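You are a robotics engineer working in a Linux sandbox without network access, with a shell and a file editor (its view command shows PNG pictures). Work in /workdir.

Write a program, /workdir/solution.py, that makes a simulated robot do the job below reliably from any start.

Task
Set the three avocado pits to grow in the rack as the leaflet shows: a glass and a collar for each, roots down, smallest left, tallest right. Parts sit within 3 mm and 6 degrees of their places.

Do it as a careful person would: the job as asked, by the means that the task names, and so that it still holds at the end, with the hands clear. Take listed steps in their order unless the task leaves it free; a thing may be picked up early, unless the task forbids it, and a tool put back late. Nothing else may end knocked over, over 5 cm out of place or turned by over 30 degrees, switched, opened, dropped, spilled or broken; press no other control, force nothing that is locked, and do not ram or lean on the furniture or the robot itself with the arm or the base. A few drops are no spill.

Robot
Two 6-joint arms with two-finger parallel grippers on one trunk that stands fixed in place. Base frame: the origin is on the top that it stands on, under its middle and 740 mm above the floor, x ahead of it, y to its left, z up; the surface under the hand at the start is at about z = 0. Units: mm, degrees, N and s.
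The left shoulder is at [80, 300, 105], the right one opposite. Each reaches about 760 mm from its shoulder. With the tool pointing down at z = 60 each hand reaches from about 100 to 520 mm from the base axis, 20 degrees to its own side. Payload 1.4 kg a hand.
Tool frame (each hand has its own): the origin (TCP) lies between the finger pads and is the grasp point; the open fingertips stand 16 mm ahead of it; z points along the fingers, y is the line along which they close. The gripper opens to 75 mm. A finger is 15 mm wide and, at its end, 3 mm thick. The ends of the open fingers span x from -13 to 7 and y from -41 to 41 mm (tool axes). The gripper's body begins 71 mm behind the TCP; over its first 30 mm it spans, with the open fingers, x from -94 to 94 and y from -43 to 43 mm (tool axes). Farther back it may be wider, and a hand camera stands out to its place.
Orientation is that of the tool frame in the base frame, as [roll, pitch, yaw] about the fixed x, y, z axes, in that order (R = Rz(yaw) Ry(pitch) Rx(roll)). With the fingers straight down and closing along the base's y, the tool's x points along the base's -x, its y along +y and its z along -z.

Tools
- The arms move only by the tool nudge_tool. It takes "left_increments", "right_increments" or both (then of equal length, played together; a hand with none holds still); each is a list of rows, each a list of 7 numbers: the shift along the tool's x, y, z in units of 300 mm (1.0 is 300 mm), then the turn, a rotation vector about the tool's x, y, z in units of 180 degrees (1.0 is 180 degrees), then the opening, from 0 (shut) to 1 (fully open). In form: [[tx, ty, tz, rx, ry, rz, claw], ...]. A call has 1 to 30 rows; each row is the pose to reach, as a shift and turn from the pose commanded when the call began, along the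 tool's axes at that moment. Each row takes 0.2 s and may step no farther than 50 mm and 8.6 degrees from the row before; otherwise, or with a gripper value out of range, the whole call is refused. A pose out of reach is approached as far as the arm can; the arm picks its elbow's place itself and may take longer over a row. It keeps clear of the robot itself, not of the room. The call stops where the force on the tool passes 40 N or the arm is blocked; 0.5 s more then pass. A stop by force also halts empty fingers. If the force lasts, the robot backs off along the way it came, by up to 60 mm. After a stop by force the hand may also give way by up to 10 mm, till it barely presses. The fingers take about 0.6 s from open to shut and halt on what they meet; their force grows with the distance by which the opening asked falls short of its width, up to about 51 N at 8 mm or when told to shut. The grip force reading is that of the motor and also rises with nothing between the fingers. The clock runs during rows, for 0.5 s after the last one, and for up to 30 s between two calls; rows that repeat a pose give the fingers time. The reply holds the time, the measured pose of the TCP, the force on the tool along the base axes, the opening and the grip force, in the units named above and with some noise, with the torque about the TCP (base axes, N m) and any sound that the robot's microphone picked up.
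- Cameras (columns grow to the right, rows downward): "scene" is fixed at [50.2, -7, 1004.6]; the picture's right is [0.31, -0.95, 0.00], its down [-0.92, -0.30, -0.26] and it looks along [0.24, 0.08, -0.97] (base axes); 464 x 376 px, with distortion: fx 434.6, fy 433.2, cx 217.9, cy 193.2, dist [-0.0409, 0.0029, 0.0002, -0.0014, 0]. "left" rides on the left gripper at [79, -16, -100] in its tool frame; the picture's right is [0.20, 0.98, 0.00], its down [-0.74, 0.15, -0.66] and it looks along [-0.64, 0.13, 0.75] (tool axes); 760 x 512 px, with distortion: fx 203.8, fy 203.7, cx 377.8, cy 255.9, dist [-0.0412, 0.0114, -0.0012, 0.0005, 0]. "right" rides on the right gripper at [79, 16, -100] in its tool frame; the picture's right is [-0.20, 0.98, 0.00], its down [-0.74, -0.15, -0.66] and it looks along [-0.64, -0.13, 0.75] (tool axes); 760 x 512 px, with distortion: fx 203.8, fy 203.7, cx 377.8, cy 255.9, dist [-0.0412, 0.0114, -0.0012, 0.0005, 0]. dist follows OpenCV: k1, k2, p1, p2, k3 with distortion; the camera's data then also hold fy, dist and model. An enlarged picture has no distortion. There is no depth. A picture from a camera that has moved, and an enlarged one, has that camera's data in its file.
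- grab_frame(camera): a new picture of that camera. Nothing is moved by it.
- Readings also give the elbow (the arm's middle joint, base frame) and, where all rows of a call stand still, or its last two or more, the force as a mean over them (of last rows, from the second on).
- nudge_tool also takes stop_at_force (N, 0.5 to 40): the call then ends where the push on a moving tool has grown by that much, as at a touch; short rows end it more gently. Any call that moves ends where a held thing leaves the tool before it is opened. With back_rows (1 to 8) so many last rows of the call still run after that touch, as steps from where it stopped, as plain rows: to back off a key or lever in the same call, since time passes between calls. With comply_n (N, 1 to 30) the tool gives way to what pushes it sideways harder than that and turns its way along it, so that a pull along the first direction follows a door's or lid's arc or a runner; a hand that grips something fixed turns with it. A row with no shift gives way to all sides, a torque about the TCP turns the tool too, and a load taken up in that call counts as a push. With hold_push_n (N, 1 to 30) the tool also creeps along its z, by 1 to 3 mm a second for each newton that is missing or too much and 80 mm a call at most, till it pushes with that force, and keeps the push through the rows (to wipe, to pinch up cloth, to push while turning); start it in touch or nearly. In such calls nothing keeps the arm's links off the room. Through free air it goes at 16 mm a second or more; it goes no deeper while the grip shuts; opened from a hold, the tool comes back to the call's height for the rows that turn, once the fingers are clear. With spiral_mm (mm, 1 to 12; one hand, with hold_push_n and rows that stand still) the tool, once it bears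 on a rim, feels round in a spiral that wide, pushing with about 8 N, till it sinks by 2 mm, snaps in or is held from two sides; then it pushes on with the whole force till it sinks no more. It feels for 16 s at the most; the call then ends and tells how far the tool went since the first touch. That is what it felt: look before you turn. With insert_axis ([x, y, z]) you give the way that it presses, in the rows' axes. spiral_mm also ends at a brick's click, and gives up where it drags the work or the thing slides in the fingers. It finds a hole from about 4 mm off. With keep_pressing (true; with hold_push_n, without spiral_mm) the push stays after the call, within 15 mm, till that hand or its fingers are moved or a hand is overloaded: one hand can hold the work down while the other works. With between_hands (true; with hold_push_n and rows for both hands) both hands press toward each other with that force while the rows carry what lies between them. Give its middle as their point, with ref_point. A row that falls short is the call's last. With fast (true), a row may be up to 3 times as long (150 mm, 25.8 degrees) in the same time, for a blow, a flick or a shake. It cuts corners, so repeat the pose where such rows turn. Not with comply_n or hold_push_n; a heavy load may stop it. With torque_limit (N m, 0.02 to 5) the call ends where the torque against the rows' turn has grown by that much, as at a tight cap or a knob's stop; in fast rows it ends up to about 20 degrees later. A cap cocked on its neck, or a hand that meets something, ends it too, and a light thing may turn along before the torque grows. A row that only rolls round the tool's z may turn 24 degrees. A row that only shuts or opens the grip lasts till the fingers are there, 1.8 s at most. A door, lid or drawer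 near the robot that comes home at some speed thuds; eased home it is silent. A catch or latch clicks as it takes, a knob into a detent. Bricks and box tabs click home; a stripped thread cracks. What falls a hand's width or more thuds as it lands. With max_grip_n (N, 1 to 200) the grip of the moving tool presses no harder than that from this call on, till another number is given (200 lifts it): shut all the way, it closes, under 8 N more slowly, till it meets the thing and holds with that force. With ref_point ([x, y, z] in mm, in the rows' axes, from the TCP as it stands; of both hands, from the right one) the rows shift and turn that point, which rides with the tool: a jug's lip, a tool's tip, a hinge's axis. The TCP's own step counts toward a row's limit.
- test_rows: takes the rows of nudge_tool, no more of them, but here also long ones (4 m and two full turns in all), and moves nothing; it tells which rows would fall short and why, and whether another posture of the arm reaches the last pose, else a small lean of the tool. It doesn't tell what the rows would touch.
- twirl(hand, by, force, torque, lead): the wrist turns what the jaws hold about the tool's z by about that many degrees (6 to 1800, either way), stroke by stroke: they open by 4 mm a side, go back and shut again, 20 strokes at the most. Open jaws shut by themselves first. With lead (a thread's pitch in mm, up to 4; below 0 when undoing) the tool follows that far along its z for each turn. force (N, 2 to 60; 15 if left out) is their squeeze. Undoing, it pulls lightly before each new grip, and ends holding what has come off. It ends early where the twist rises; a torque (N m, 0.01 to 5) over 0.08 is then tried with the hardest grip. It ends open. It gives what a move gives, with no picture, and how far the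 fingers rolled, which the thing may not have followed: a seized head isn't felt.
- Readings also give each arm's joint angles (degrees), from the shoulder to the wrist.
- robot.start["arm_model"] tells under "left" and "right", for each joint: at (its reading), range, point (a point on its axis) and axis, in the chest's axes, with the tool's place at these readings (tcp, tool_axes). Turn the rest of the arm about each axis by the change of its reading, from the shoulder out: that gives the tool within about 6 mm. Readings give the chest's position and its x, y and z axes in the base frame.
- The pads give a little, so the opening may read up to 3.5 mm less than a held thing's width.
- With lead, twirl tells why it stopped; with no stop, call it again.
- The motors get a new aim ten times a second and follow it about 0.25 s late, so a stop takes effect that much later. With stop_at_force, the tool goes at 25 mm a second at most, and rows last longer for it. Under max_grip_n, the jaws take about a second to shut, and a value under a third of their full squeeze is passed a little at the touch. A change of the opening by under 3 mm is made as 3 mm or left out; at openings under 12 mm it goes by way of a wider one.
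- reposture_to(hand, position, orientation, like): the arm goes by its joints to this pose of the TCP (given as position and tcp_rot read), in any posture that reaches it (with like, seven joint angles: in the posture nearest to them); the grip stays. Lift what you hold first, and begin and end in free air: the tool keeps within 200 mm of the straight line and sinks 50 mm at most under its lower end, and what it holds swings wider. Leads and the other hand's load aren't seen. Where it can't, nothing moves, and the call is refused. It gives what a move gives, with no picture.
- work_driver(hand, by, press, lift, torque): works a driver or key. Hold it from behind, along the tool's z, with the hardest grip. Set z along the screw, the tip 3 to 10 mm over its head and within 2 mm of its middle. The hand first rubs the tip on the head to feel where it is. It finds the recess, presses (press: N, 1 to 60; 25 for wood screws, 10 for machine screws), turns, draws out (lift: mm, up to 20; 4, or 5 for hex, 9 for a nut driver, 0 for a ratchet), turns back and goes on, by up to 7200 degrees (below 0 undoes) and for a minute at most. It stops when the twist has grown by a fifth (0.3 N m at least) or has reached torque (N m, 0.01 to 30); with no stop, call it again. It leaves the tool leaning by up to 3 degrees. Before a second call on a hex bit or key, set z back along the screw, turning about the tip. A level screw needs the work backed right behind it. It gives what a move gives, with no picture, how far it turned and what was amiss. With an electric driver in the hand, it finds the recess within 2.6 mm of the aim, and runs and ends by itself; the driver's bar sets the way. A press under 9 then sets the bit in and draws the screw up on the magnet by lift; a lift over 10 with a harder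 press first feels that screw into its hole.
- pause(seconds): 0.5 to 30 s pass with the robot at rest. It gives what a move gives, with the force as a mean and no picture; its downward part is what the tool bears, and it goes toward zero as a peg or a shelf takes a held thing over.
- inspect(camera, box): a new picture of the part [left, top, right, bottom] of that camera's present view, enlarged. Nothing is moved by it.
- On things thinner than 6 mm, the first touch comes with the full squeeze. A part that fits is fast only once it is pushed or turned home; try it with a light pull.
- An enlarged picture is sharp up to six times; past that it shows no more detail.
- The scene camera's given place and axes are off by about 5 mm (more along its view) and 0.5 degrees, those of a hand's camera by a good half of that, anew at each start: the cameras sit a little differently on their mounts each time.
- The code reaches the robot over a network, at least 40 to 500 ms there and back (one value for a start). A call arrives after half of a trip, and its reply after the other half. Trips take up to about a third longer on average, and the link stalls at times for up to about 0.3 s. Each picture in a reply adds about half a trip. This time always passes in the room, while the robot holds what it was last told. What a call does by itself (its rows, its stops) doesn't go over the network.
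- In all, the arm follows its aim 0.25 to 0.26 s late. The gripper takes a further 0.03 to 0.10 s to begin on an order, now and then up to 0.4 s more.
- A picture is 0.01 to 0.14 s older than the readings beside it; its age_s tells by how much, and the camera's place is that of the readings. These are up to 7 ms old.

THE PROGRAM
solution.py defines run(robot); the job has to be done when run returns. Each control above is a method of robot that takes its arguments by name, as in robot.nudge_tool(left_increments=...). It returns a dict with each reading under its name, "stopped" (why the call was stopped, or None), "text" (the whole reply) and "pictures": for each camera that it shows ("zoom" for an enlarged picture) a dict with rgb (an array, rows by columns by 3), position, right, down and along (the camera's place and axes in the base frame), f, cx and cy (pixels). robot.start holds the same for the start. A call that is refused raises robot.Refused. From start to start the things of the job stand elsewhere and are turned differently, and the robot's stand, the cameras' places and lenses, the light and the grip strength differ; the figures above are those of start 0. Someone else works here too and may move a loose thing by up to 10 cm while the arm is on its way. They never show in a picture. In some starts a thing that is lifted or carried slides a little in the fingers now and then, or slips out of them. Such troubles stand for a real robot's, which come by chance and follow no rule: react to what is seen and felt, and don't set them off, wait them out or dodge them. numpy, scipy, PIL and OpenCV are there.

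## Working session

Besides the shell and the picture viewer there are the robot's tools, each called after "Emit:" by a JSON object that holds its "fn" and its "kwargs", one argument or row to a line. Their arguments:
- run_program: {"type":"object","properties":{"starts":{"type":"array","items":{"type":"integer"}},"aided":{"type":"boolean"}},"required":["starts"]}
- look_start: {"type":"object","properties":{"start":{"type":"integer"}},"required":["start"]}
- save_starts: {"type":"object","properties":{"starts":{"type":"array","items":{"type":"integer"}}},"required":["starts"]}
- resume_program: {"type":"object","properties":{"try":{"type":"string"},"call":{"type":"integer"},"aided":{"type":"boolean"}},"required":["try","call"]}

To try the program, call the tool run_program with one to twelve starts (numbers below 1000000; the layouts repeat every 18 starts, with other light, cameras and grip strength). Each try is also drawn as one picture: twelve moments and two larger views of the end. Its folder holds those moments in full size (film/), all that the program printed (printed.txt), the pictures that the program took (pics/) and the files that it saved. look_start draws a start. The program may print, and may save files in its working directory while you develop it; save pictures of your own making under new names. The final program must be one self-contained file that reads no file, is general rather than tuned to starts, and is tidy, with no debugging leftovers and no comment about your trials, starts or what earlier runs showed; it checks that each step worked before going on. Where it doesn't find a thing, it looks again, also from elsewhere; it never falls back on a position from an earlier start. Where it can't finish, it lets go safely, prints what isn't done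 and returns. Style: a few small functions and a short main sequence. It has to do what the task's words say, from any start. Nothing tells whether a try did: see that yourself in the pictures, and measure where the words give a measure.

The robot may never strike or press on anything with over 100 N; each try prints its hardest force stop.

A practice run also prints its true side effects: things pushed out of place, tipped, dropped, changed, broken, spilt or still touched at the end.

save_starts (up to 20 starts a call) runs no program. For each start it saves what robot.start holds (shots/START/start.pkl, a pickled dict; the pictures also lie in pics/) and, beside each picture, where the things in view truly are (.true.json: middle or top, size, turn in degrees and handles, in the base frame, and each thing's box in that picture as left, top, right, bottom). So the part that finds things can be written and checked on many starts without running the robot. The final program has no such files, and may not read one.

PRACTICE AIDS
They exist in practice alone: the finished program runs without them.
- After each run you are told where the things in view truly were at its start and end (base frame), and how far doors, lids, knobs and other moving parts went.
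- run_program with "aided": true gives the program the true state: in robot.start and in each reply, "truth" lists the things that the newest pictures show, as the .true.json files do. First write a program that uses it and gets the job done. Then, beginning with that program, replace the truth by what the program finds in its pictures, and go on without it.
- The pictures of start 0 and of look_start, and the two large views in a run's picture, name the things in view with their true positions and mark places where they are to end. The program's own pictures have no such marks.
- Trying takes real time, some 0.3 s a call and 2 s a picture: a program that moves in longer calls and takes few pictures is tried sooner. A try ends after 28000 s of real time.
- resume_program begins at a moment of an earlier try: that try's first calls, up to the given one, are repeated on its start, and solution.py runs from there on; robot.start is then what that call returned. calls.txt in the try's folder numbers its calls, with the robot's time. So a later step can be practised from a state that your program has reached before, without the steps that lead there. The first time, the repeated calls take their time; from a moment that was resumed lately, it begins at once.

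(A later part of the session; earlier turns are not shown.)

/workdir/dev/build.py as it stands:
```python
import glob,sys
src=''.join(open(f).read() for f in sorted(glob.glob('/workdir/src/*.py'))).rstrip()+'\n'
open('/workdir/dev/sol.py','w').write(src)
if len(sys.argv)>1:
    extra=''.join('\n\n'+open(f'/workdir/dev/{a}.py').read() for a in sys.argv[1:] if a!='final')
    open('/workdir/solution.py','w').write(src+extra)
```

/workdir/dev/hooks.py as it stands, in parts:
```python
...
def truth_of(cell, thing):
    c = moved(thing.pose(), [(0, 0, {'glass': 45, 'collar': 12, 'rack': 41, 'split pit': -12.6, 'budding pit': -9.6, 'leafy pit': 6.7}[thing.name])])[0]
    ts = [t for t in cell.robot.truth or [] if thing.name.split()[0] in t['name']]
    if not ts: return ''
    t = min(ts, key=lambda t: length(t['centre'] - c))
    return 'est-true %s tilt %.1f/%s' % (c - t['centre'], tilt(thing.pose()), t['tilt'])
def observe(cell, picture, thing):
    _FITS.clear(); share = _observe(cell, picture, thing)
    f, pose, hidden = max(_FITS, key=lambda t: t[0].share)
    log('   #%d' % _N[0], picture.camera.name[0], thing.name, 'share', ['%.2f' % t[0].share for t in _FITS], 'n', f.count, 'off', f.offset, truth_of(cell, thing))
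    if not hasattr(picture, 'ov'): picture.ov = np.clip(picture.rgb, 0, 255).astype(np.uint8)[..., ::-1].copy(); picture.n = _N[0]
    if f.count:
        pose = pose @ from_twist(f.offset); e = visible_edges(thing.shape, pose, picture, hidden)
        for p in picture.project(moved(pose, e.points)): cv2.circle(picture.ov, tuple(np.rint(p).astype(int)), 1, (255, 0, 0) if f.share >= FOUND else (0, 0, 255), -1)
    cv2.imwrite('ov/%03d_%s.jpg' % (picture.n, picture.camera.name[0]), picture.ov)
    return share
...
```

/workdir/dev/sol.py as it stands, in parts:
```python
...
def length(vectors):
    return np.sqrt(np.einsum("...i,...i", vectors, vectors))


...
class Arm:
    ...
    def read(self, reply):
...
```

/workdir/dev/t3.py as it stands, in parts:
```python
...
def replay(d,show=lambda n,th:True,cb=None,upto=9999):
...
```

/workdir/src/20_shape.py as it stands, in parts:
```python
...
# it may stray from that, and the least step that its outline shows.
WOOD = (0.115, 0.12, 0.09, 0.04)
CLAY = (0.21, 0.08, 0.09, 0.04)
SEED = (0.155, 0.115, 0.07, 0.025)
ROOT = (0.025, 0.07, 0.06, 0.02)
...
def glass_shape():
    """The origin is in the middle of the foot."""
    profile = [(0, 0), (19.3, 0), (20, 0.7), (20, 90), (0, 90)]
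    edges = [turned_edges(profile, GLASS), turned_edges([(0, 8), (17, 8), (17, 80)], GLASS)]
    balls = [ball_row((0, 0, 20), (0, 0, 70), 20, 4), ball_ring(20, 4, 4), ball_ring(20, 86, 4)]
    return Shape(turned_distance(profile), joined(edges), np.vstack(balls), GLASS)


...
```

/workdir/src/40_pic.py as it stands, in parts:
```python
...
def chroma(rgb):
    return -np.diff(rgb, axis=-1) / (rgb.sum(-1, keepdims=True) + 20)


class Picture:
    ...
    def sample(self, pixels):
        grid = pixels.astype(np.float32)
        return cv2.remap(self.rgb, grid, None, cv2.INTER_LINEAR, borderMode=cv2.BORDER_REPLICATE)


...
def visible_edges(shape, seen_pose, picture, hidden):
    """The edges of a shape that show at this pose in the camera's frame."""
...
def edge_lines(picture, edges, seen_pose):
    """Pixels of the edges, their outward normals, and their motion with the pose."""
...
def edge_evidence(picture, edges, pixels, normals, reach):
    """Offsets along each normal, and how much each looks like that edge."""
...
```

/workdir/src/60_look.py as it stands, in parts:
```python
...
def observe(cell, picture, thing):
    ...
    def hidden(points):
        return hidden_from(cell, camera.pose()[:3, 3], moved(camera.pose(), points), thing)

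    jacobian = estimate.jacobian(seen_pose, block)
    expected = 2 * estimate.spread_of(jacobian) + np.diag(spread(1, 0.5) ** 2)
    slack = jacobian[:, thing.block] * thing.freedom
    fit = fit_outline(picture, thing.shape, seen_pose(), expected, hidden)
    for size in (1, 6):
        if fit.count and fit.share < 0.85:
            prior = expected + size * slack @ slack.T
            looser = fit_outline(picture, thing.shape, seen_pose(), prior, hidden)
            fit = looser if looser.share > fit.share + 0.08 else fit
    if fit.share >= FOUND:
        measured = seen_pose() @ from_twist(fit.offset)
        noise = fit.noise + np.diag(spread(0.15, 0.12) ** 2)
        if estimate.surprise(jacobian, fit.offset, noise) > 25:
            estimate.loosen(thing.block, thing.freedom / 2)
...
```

View /workdir/view/a.png

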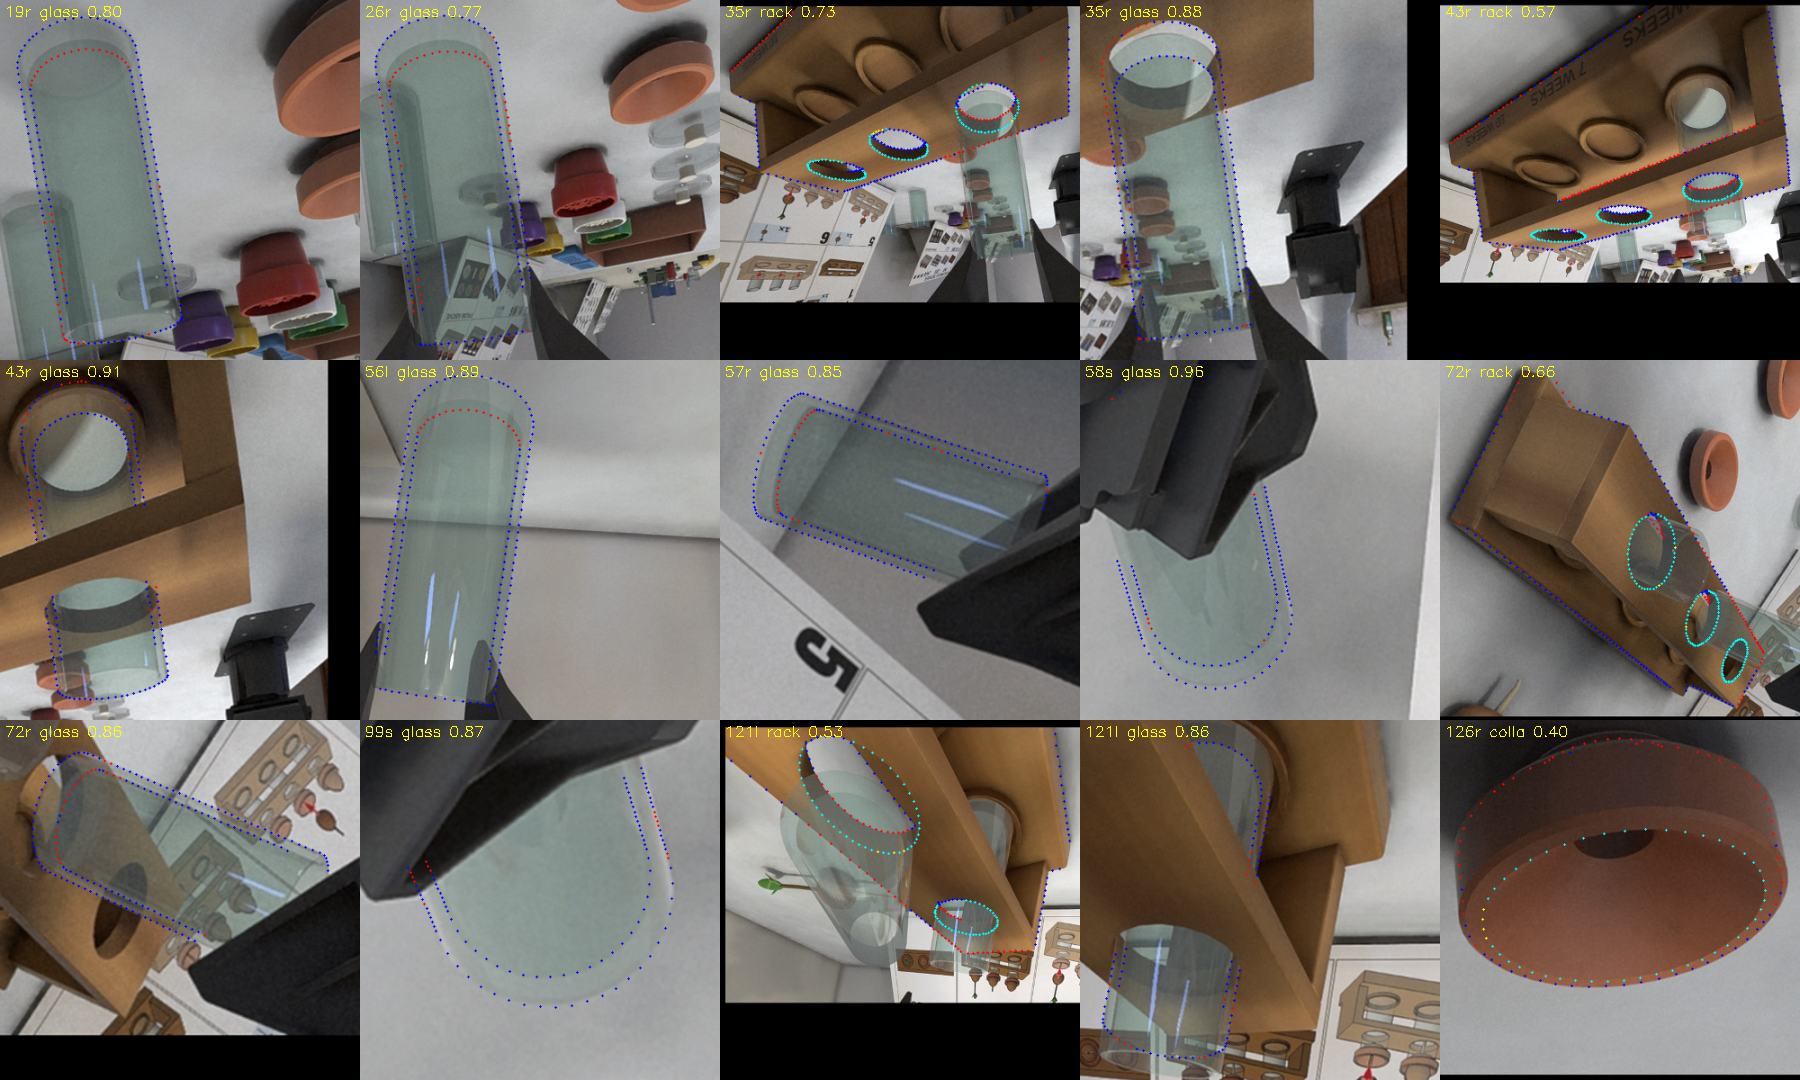

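```bash
cd /workdir && python3 - <<'E'
p='src/20_shape.py';s=open(p).read()
s=s.replace("[(0, 8), (17, 8), (17, 80)]","[(0, 6), (17, 6), (17, 80)]")
s=s.replace("WOOD = (0.115, 0.12, 0.09, 0.04)","WOOD = (0.115, 0.12, 0.15, 0.02)").replace("CLAY = (0.21, 0.08, 0.09, 0.04)","CLAY = (0.21, 0.06, 0.16, 0.02)").replace("SEED = (0.155, 0.115, 0.07, 0.025)","SEED = (0.155, 0.115, 0.14, 0.015)")
open(p,'w').write(s)
p='src/60_look.py';s=open(p).read()
s=s.replace("fit.share < 0.85","fit.share < 0.8")
open(p,'w').write(s)
p='dev/hooks.py';s=open(p).read()
s=s.replace("picture.camera.name[0], thing.name, 'share'","picture.camera.name[0], thing.name + (str(cell.parts.index(thing)) if thing in cell.parts else ''), 'share'")
open(p,'w').write(s)
E
cat > dev/t4.py <<'E'
"""Residuals and colours by place on the model: t4.py names runs..."""
from t3 import *
G={}
def cb(n,pic,th,pose,f,hidden,r):
    if f.share<.6 or not any(k in th.name for k in sys.argv[1].split(',')): return
    e=visible_edges(th.shape,pose,pic,hidden);px,nr,J=edge_lines(pic,e,pose);k=length(J[:,:3])
    o,ev=edge_evidence(pic,e,px,nr,14);w=ev*np.exp(-.5*(o/k[:,None]/1.3)**2);w=ndimage.uniform_filter1d(w,3,1);i=w.argmax(1)
    ins=chroma(pic.sample((px-nr*np.minimum(4,k*1.5)[:,None])[None])[0])
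    for p,d,ww,c in zip(e.points,o[i]/k,w.max(1),ins):
        key=(th.name[:5],round(abs(p[1])),round(p[2])) if th.name=='rack' else (th.name[:5],round(length(p[:2])),round(p[2]/(q:=1 if th.name=='collar' or th.name=='glass' and(p[2]<6.1 or p[2]>89) else 8 if abs(p[2])<22 and 'pit' in th.name else 30))*q)
        G.setdefault(key,[]).append((d if ww>.03 else np.nan,*c))
for d in sys.argv[2:]: replay(d,lambda *a:False,cb)
for k in sorted(G,key=lambda k:(k[0],k[2],k[1])):
    v=np.array(G[k])
    if len(v)>(300 if k[0]=='rack' else 25): print(*k,'n',len(v),'hit %.2f'%np.mean(v[:,0]==v[:,0]),np.nanpercentile(v[:,0],[25,50,75]),np.median(v[:,1:],0))
E
python3 dev/build.py hooks aided; python3 dev/t4.py glass,rack 007_start0
```

```text
glass 17 0 n 232 hit 0.98 [-0.22  0.17  0.29] [-0.02  0.01]
glass 19 0 n 248 hit 0.95 [-0.5  -0.32 -0.21] [-0.01  0.01]
glass 20 0 n 280 hit 0.97 [-0.39 -0.1   0.14] [-0.01  0.01]
glass 20 1 n 413 hit 0.99 [-0.4  -0.24  0.  ] [-0.01  0.01]
glass 20 2 n 57 hit 1.00 [-0.18  0.12  0.24] [-0.01  0.01]
glass 20 4 n 57 hit 0.98 [-0.31  0.    0.18] [-0.01  0.01]
glass 17 6 n 662 hit 0.91 [0.24 0.39 0.54] [-0.02  0.01]
glass 17 30 n 662 hit 1.00 [-0.12  0.17  0.29] [-0.03  0.02]
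glass 20 30 n 647 hit 0.99 [-0.21  0.    0.14] [-0.01  0.01]
glass 17 60 n 647 hit 0.99 [0.   0.19 0.29] [-0.03  0.02]
glass 20 60 n 620 hit 0.99 [-0.17  0.    0.  ] [-0.01  0.01]
glass 17 90 n 95 hit 1.00 [0.   0.12 0.27] [-0.02  0.02]
glass 20 90 n 730 hit 0.97 [-0.2   0.    0.14] [-0.01  0.01]
rack 45 3 n 1230 hit 0.99 [0.   0.29 0.47] [0.08 0.08]
rack 45 19 n 744 hit 0.87 [0.   0.35 0.42] [0.1  0.09]
rack 3 82 n 325 hit 0.99 [-0.25  0.    0.  ] [0.1  0.09]
rack 5 82 n 327 hit 0.99 [-0.25  0.    0.  ] [0.1  0.09]
rack 8 82 n 326 hit 0.99 [-0.22  0.    0.  ] [0.1 0.1]
rack 10 82 n 327 hit 0.98 [-0.17  0.    0.  ] [0.1 0.1]
rack 13 82 n 326 hit 0.99 [-0.18  0.    0.  ] [0.1 0.1]
rack 15 82 n 326 hit 0.99 [0. 0. 0.] [0.1 0.1]
rack 16 82 n 328 hit 0.98 [-0.11  0.    0.  ] [0.1 0.1]
rack 18 82 n 327 hit 0.99 [0. 0. 0.] [0.1 0.1]
rack 19 82 n 327 hit 0.99 [0. 0. 0.] [0.1 0.1]
rack 20 82 n 656 hit 0.99 [0. 0. 0.] [0.1 0.1]
rack 32 82 n 1089 hit 0.94 [0.   0.   0.25] [0.1 0.1]
```

Emit:
{"fn": "run_program", "kwargs": {
  "starts": [0],
  "aided": true
}}

```text
start 0: the program ran to its end; ended at 472 s after 326 calls; force stops 0; side effects: none; picture: runs/008_start0/film.png
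truly, at the start (base frame, mm): sprouting rack middle [273.0, -29.0, 41.0], turned 13.0 degrees; tall glass middle [347.0, 177.0, 45.0], turned 158.0 degrees; pit collar middle [263.0, 96.0, 12.0], turned -77.0 degrees; tall glass middle [548.0, 304.0, 45.0], turned -79.0 degrees; pit collar middle [267.0, 223.0, 12.0], turned -121.0 degrees; tall glass middle [422.0, 251.0, 45.0], turned 50.0 degrees; pit collar middle [277.0, 319.0, 12.0], turned -72.0 degrees; split avocado pit middle [238.0, -180.0, 17.0], turned 18.0 degrees; budding avocado pit middle [154.0, -191.0, 17.0], turned 49.0 degrees; leafy avocado pit middle [403.0, -209.0, 17.0], turned 35.0 degrees; red cup middle [342.0, 424.0, 23.0], turned -90.0 degrees; cup lid middle [432.0, 420.0, 11.0], turned -90.0 degrees; cup lid middle [252.0, 416.0, 11.0], turned -90.0 degrees; purple cup middle [432.0, 513.0, 23.0], turned -90.0 degrees; white cup middle [342.0, 513.0, 23.0], turned -90.0 degrees; cup lid middle [252.0, 509.0, 11.0], turned -90.0 degrees
truly, at the end (base frame, mm): sprouting rack middle [273.0, -29.0, 41.0], turned 13.0 degrees; tall glass middle [196.0, -46.0, 65.0], turned -179.0 degrees; pit collar middle [196.0, -45.0, 113.0], turned -54.0 degrees; tall glass middle [273.0, -29.0, 65.0], turned -151.0 degrees; pit collar middle [273.0, -29.0, 113.0], turned -168.0 degrees; tall glass middle [349.0, -12.0, 65.0], turned -6.0 degrees; pit collar middle [348.0, -11.0, 113.0], turned -149.0 degrees; split avocado pit middle [196.0, -45.0, 120.0], turned 90.0 degrees; budding avocado pit middle [273.0, -30.0, 123.0], turned 81.0 degrees; leafy avocado pit middle [349.0, -13.0, 140.0], turned 97.0 degrees; pit nursery leaflet middle [562.0, 27.0, 133.0], turned -90.0 degrees
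```

```bash
cd /workdir; ls runs/008_start0/film | tr '\n' ' '; sed 's/  */ /g' runs/008_start0/log.txt | grep -E "STEP|put_in|pick|pit[0-9]|stopped" | sed -E "s/^ ?[0-9]+\/ ?[0-9]+\/ ?[0-9]+//; s/off \[[^]]*\]//; s/'//g; s/est-true//; s/share//" | cut -c1-120; tail -1 runs/008_start0/log.txt | cut -c1-20
```

```text
00_0s.png 01_35s.png 02_60s.png 03_83s.png 04_105s.png 05_130s.png 06_166s.png 07_207s.png 08_257s.png 09_321s.png 10_400s.png 11_472s.png  STEP 0 glass
 #25 r pick 5 at [350.3 178.6 84.3] err [ 0.3 -0.1 -0.9] F [0.1 0.3 0.6] gap 39.3 {max_grip_n: 30}
 #50 r put_in 17 at [196.3 -45.3 104. ] err [-0.4 1.1 2.2] F [ 0.2 -4.3 8.9] gap 39.3 {stop_at_force: 15}
 #51 r put_in 5 at [196.4 -45.4 104.3] err [ 0.1 -0.1 0.3] F [ 0.1 0.6 -0.1] gap 54.3 
 STEP 1 glass
 #64 l pick 5 at [549.9 304.2 85.8] err [1.8 0.1 0.6] F [-1.6 0.1 -0.6] gap 38.7 {max_grip_n: 30}
 #89 l put_in 17 at [272.9 -33.4 103.4] err [ 0.4 -0.4 2. ] F [0.2 1.8 3.9] gap 38.7 {stop_at_force: 15}
 #90 l put_in 5 at [273.2 -34. 103. ] err [ 0.3 -0.6 -0.4] F [ 0. -0.6 0.4] gap 53.8 
 STEP 2 glass
 #102 l pick 5 at [421.7 254.2 84.8] err [ 0.2 -0.4 -0.2] F [-0.7 -0.3 2.2] gap 39.3 {max_grip_n: 30}
 #124 l put_in 17 at [350.5 -12.5 104.1] err [ 0.5 -0.6 2.1] F [-2. 1.1 4.4] gap 39.3 {stop_at_force: 15}
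 #125 l put_in 5 at [350.5 -12.3 104.4] err [0.1 0.2 0.3] F [-0.4 -0.8 -0.4] gap 54.3 
 STEP 3 collar
 #137 r pick 5 at [263.6 93.7 19.7] err [ 0.7 0. -0.7] F [-0.7 -1.4 -0.2] gap 53.0 {max_grip_n: 30}
 #154 r put_in 4 at [196.7 -47.1 119.8] err [0.5 1. 2.7] F [-0.3 -1.4 6.7] gap 53.0 {stop_at_force: 15}
 #155 r put_in 5 at [196.7 -47. 118.1] err [ 0. 0.1 -1.8] F [-0.4 -0.7 0.4] gap 68.1 
 STEP 4 collar
 #167 l pick 5 at [263.6 222.8 20.4] err [ 0. -0.2 -0.9] F [0.5 0.2 0.2] gap 52.5 {max_grip_n: 30}
 #182 l put_in 4 at [270.7 -28. 121.1] err [ 0.8 -0. 2.8] F [ 0.3 -1.1 5.8] gap 52.5 {stop_at_force: 15}
 #183 l put_in 5 at [270.7 -28. 121.4] err [0. 0. 0.3] F [ 0. -0.6 0. ] gap 68.4 
 STEP 5 collar
 #195 l pick 5 at [274.8 318.4 20.8] err [ 0.2 -0.3 0.1] F [-0.3 -0.4 -0.5] gap 53.0 {max_grip_n: 30}
 #212 l put_in 4 at [346.3 -10.6 121.2] err [ 0.4 -0.3 2.7] F [ 0.7 -0.2 8.3] gap 53.0 {stop_at_force: 15}
 #213 l put_in 5 at [345.9 -10.6 121. ] err [-0.4 0. -0.2] F [ 0. -0.7 0. ] gap 68.1 
 STEP 6 split pit
 #221 r split pit6  [0.92] n 128   [ 0.8 -0.4 1.5] tilt 90.7/90
 #223 r split pit6  [0.92] n 126   [ 0.9 -0.3 2.1] tilt 92.4/90
 #227 r pick 5 at [ 238.6 -192. 26. ] err [-0.3 0.7 -0.1] F [-0.8 -0.1 0.4] gap 35.6 {max_grip_n: 15}
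 #229 r split pit6  [0.92] n 106   [ 1.4 -0.3 2.6] tilt 94.1/90
 #230 l split pit6  [0.97] n 90   [0.3 0.5 0.8] tilt 90.1/90
 #231 s split pit6  [1.00] n 78   [1. 0.1 0.9] tilt 90.1/90
 #234 r split pit6  [0.76, 0.79, 0.80] n 103   [-0.3 -0.8 -0.1] tilt 0.7/1
 #235 l split pit6  [1.00] n 91   [-0.3 -0.2 0.4] tilt 0.8/1
 #236 s split pit6  [0.97] n 39   [-0. -0.6 0.4] tilt 0.9/1
 #241 r split pit6  [0.70, 0.70, 0.72] n 101   [ 0.9 -0.3 -0.2] tilt 0.2/0
 #242 l split pit6  [0.98] n 95   [ 0.9 -0.2 -0.1] tilt 0.2/0
 #243 s split pit6  [0.85] n 39   [ 1. -0.2 -0.1] tilt 0.2/0
 #246 r put_in 11 at [197.6 -55. 133.5] err [0.5 0. 1.3] F [ 1. -0.1 1.6] gap 35.6 {stop_at_force: 15}
 #247 r put_in 5 at [197.3 -54.2 134.8] err [-0.3 0.8 1.4] F [ 0. -0.1 -0.1] gap 48.6 
 #249 r split pit6  [0.64, 0.68, 0.85] n 91   [ 0.2 -8.1 -3.5] tilt 5.2/1
 #250 l split pit6  [0.77, 0.80, 0.79] n 103   [ 2.2 -5.3 -2.3] tilt 2.3/1
 #251 s split pit6  [0.36, 0.45, 0.45] n 56   [ 2.2 -5.3 -2.3] tilt 2.3/1
 STEP 7 budding pit
 #254 r budding pit7  [0.99] n 174   [ 0.8 -1. 0.8] tilt 90.6/90
 #256 r budding pit7  [1.00] n 173   [ 0.8 -0.8 0.9] tilt 90.5/90
 #259 r pick 5 at [ 159.1 -199.8 25. ] err [-0.2 -0.3 -0.6] F [-1. -0.1 -0.5] gap 35.6 {max_grip_n: 15}
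 #261 r budding pit7  [1.00] n 150   [ 0.4 -1. 0.6] tilt 90.1/90
 #262 s budding pit7  [1.00] n 49   [ 0.8 -0.7 0.6] tilt 90.1/90
 #265 r budding pit7  [0.77, 0.83, 0.83] n 150   [ 0.2 0.1 -0.3] tilt 0.1/0
 #266 l budding pit7  [0.97] n 149   [ 0.5 -0. -0.6] tilt 0.4/0
 #267 s budding pit7  [0.85] n 39   [ 0.7 -0.1 -0.6] tilt 0.4/0
 #276 r budding pit7  [0.73, 0.79, 0.77] n 151   [ 1.3 -0.4 0. ] tilt 0.2/0
 #277 l budding pit7  [0.83] n 146   [ 1.3 -0.4 0. ] tilt 0.3/0
 #278 s budding pit7  [0.82] n 40   [ 1.2 -0.3 0. ] tilt 0.3/0
 #286 r put_in 15 at [272.6 -36.3 133.5] err [0.9 0.2 0.8] F [ 0.1 -0.2 0.8] gap 35.6 {stop_at_force: 15}
 #287 r put_in 5 at [272.7 -35.9 134.7] err [0.1 0.3 1.3] F [0.3 0.2 1.2] gap 48.6 
 #289 r budding pit7  [0.80] n 101   [0.3 0.7 0.7] tilt 3.9/0
 #290 l budding pit7  [0.62, 0.73, 0.65] n 151   [-0.7 1.8 1. ] tilt 3.3/0
 #291 s budding pit7  [0.35, 0.34, 0.41] n 69   [-0.7 1.8 1. ] tilt 3.3/0
 STEP 8 leafy pit
 #294 r leafy pit8  [0.99] n 142   [ 0.4 -1.4 1.3] tilt 89.1/90
 #296 r leafy pit8  [0.92] n 136   [ 0.4 -1.1 1.4] tilt 89.1/90
 #299 r pick 5 at [ 403.2 -208. 22.5] err [ 0.4 0.4 -0.4] F [ 1.6 -0.2 0.8] gap 35.6 {max_grip_n: 15}
 #301 r leafy pit8  [0.78, 0.78, 0.78] n 106   [1.4 1.3 0. ] tilt 94.4/90
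 #302 l leafy pit8  [0.96] n 103   [1.9 1.9 0.7] tilt 92.2/90
 #303 s leafy pit8  [0.99] n 69   [ 1.4 1.6 -0.8] tilt 92.1/90
 #306 r leafy pit8  [0.59, 0.68, 0.66] n 116   [-1.6 2.3 -1.7] tilt 7.6/3
 #307 l leafy pit8  [0.52, 0.96] n 160   [-1.5 1.3 -0.3] tilt 1.6/3
 #308 s leafy pit8  [0.69, 0.69, 0.69] n 91   [-0.7 1.1 -0.1] tilt 1.9/3
 #315 r leafy pit8  [0.62, 0.73, 0.72] n 111   [-0.1 1.1 -0.9] tilt 6.6/1
 #316 l leafy pit8  [0.85] n 157   [-0.2 0.6 -1.1] tilt 3.5/1
 #317 s leafy pit8  [0.82] n 39   [ 0. 0.5 -1.1] tilt 3.5/1
 #321 r put_in 20 at [350.5 -15.7 143.7] err [0.5 1.2 2.9] F [ 2.1 -0.9 1.3] gap 35.6 {stop_at_force: 15}
 #322 r put_in 5 at [350.7 -15.4 142.6] err [ 0.2 0.3 -1.1] F [-0.4 -0.5 -0.2] gap 48.6 
 #324 r leafy pit8  [0.73, 0.74, 0.57] n 95   [ 0.5 -0.1 1.3] tilt 5.5/9
 #325 l leafy pit8  [0.63, 0.59, 0.67] n 162   [0.8 0. 1.4] tilt 8.7/9
 #326 s leafy pit8  [0.40, 0.41, 0.37] n 98   [0.8 0. 1.4] tilt 8.7/9
 574/ 46/ 470    #32
```

```bash
cd /workdir && rm view/a.png; python3 dev/t3.py 008_start0 pit 229 241 249 250 289 290 296 301 302 306 307 315 316 324 325 >/dev/null; python3 dev/t4.py collar,pit 008_start0
```

```text
buddi 1 -60 n 249 hit 0.92 [-0.09  0.    0.  ] [0.03 0.06]
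buddi 2 -60 n 52 hit 0.98 [-0.18  0.    0.24] [0.03 0.05]
buddi 2 -30 n 95 hit 0.96 [-0.06  0.    0.25] [0.03 0.05]
buddi 6 -24 n 64 hit 1.00 [-0.17 -0.13  0.  ] [0.11 0.09]
buddi 12 -16 n 56 hit 0.84 [0.   0.   0.13] [0.14 0.1 ]
buddi 17 -8 n 49 hit 0.96 [-0.02  0.4   0.43] [0.13 0.1 ]
buddi 18 0 n 83 hit 0.98 [0.28 0.34 0.42] [0.13 0.1 ]
buddi 17 8 n 52 hit 1.00 [0.   0.   0.26] [0.13 0.11]
buddi 9 16 n 104 hit 0.88 [-0.14  0.    0.27] [0.12 0.1 ]
buddi 14 16 n 31 hit 0.81 [0. 0. 0.] [0.1  0.09]
buddi 2 30 n 370 hit 0.92 [-0.27  0.    0.  ] [0.06 0.13]
colla 15 0 n 320 hit 0.93 [0.   0.2  0.39] [0.14 0.05]
colla 6 8 n 36 hit 1.00 [-0.51 -0.08  0.  ] [0.18 0.08]
colla 26 10 n 180 hit 0.99 [-0.24 -0.06  0.15] [0.14 0.06]
colla 27 11 n 288 hit 0.97 [-0.16  0.    0.06] [0.13 0.05]
colla 27 12 n 44 hit 0.95 [-0.07  0.    0.22] [0.1  0.04]
colla 27 15 n 39 hit 1.00 [0.   0.07 0.22] [0.1  0.04]
colla 27 17 n 38 hit 0.97 [-0.2  0.   0.2] [0.11 0.04]
colla 27 19 n 36 hit 0.97 [-0.07  0.08  0.23] [0.14 0.06]
colla 27 22 n 31 hit 1.00 [0.1  0.22 0.23] [0.14 0.06]
colla 27 23 n 131 hit 0.99 [-0.2   0.    0.08] [0.16 0.07]
colla 24 24 n 1129 hit 1.00 [-0.3   0.07  0.59] [0.16 0.07]
colla 26 24 n 414 hit 0.99 [-0.26  0.    0.09] [0.16 0.06]
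leafy 1 -90 n 272 hit 0.86 [-0.16  0.    0.21] [0.03 0.05]
leafy 2 -60 n 108 hit 0.78 [0.   0.28 0.44] [0.03 0.06]
leafy 2 -30 n 41 hit 0.93 [0.   0.12 0.29] [0.03 0.06]
leafy 12 -16 n 45 hit 1.00 [-0.26 -0.2   0.  ] [0.13 0.1 ]
leafy 17 -8 n 125 hit 0.94 [-0.17  0.    0.25] [0.12 0.1 ]
leafy 18 0 n 121 hit 0.90 [0.1  0.29 0.39] [0.12 0.1 ]
leafy 17 8 n 91 hit 0.97 [0.   0.   0.22] [0.12 0.1 ]
leafy 9 16 n 33 hit 0.91 [-0.4   0.    0.29] [0.14 0.11]
leafy 14 16 n 84 hit 1.00 [-0.16 -0.11  0.  ] [0.11 0.09]
leafy 2 30 n 106 hit 1.00 [-0.31 -0.2   0.05] [0.05 0.11]
leafy 2 60 n 217 hit 0.82 [-0.29 -0.2   0.  ] [0.04 0.11]
split 1 -60 n 286 hit 0.91 [-0.2   0.    0.17] [0.03 0.06]
split 2 -30 n 114 hit 0.96 [-0.19  0.    0.25] [0.03 0.06]
split 6 -24 n 80 hit 1.00 [-0.28 -0.2  -0.17] [0.12 0.09]
split 12 -16 n 55 hit 0.98 [-0.15  0.    0.09] [0.13 0.1 ]
split 17 -8 n 52 hit 0.96 [0.13 0.19 0.3 ] [0.13 0.1 ]
split 18 0 n 94 hit 0.96 [0.2  0.33 0.66] [0.13 0.1 ]
split 17 8 n 52 hit 0.98 [-0.05  0.    0.18] [0.13 0.11]
split 9 16 n 107 hit 0.76 [-0.21  0.    0.1 ] [0.12 0.1 ]
split 14 16 n 27 hit 0.89 [-0.21 -0.15  0.  ] [0.12 0.09]
```

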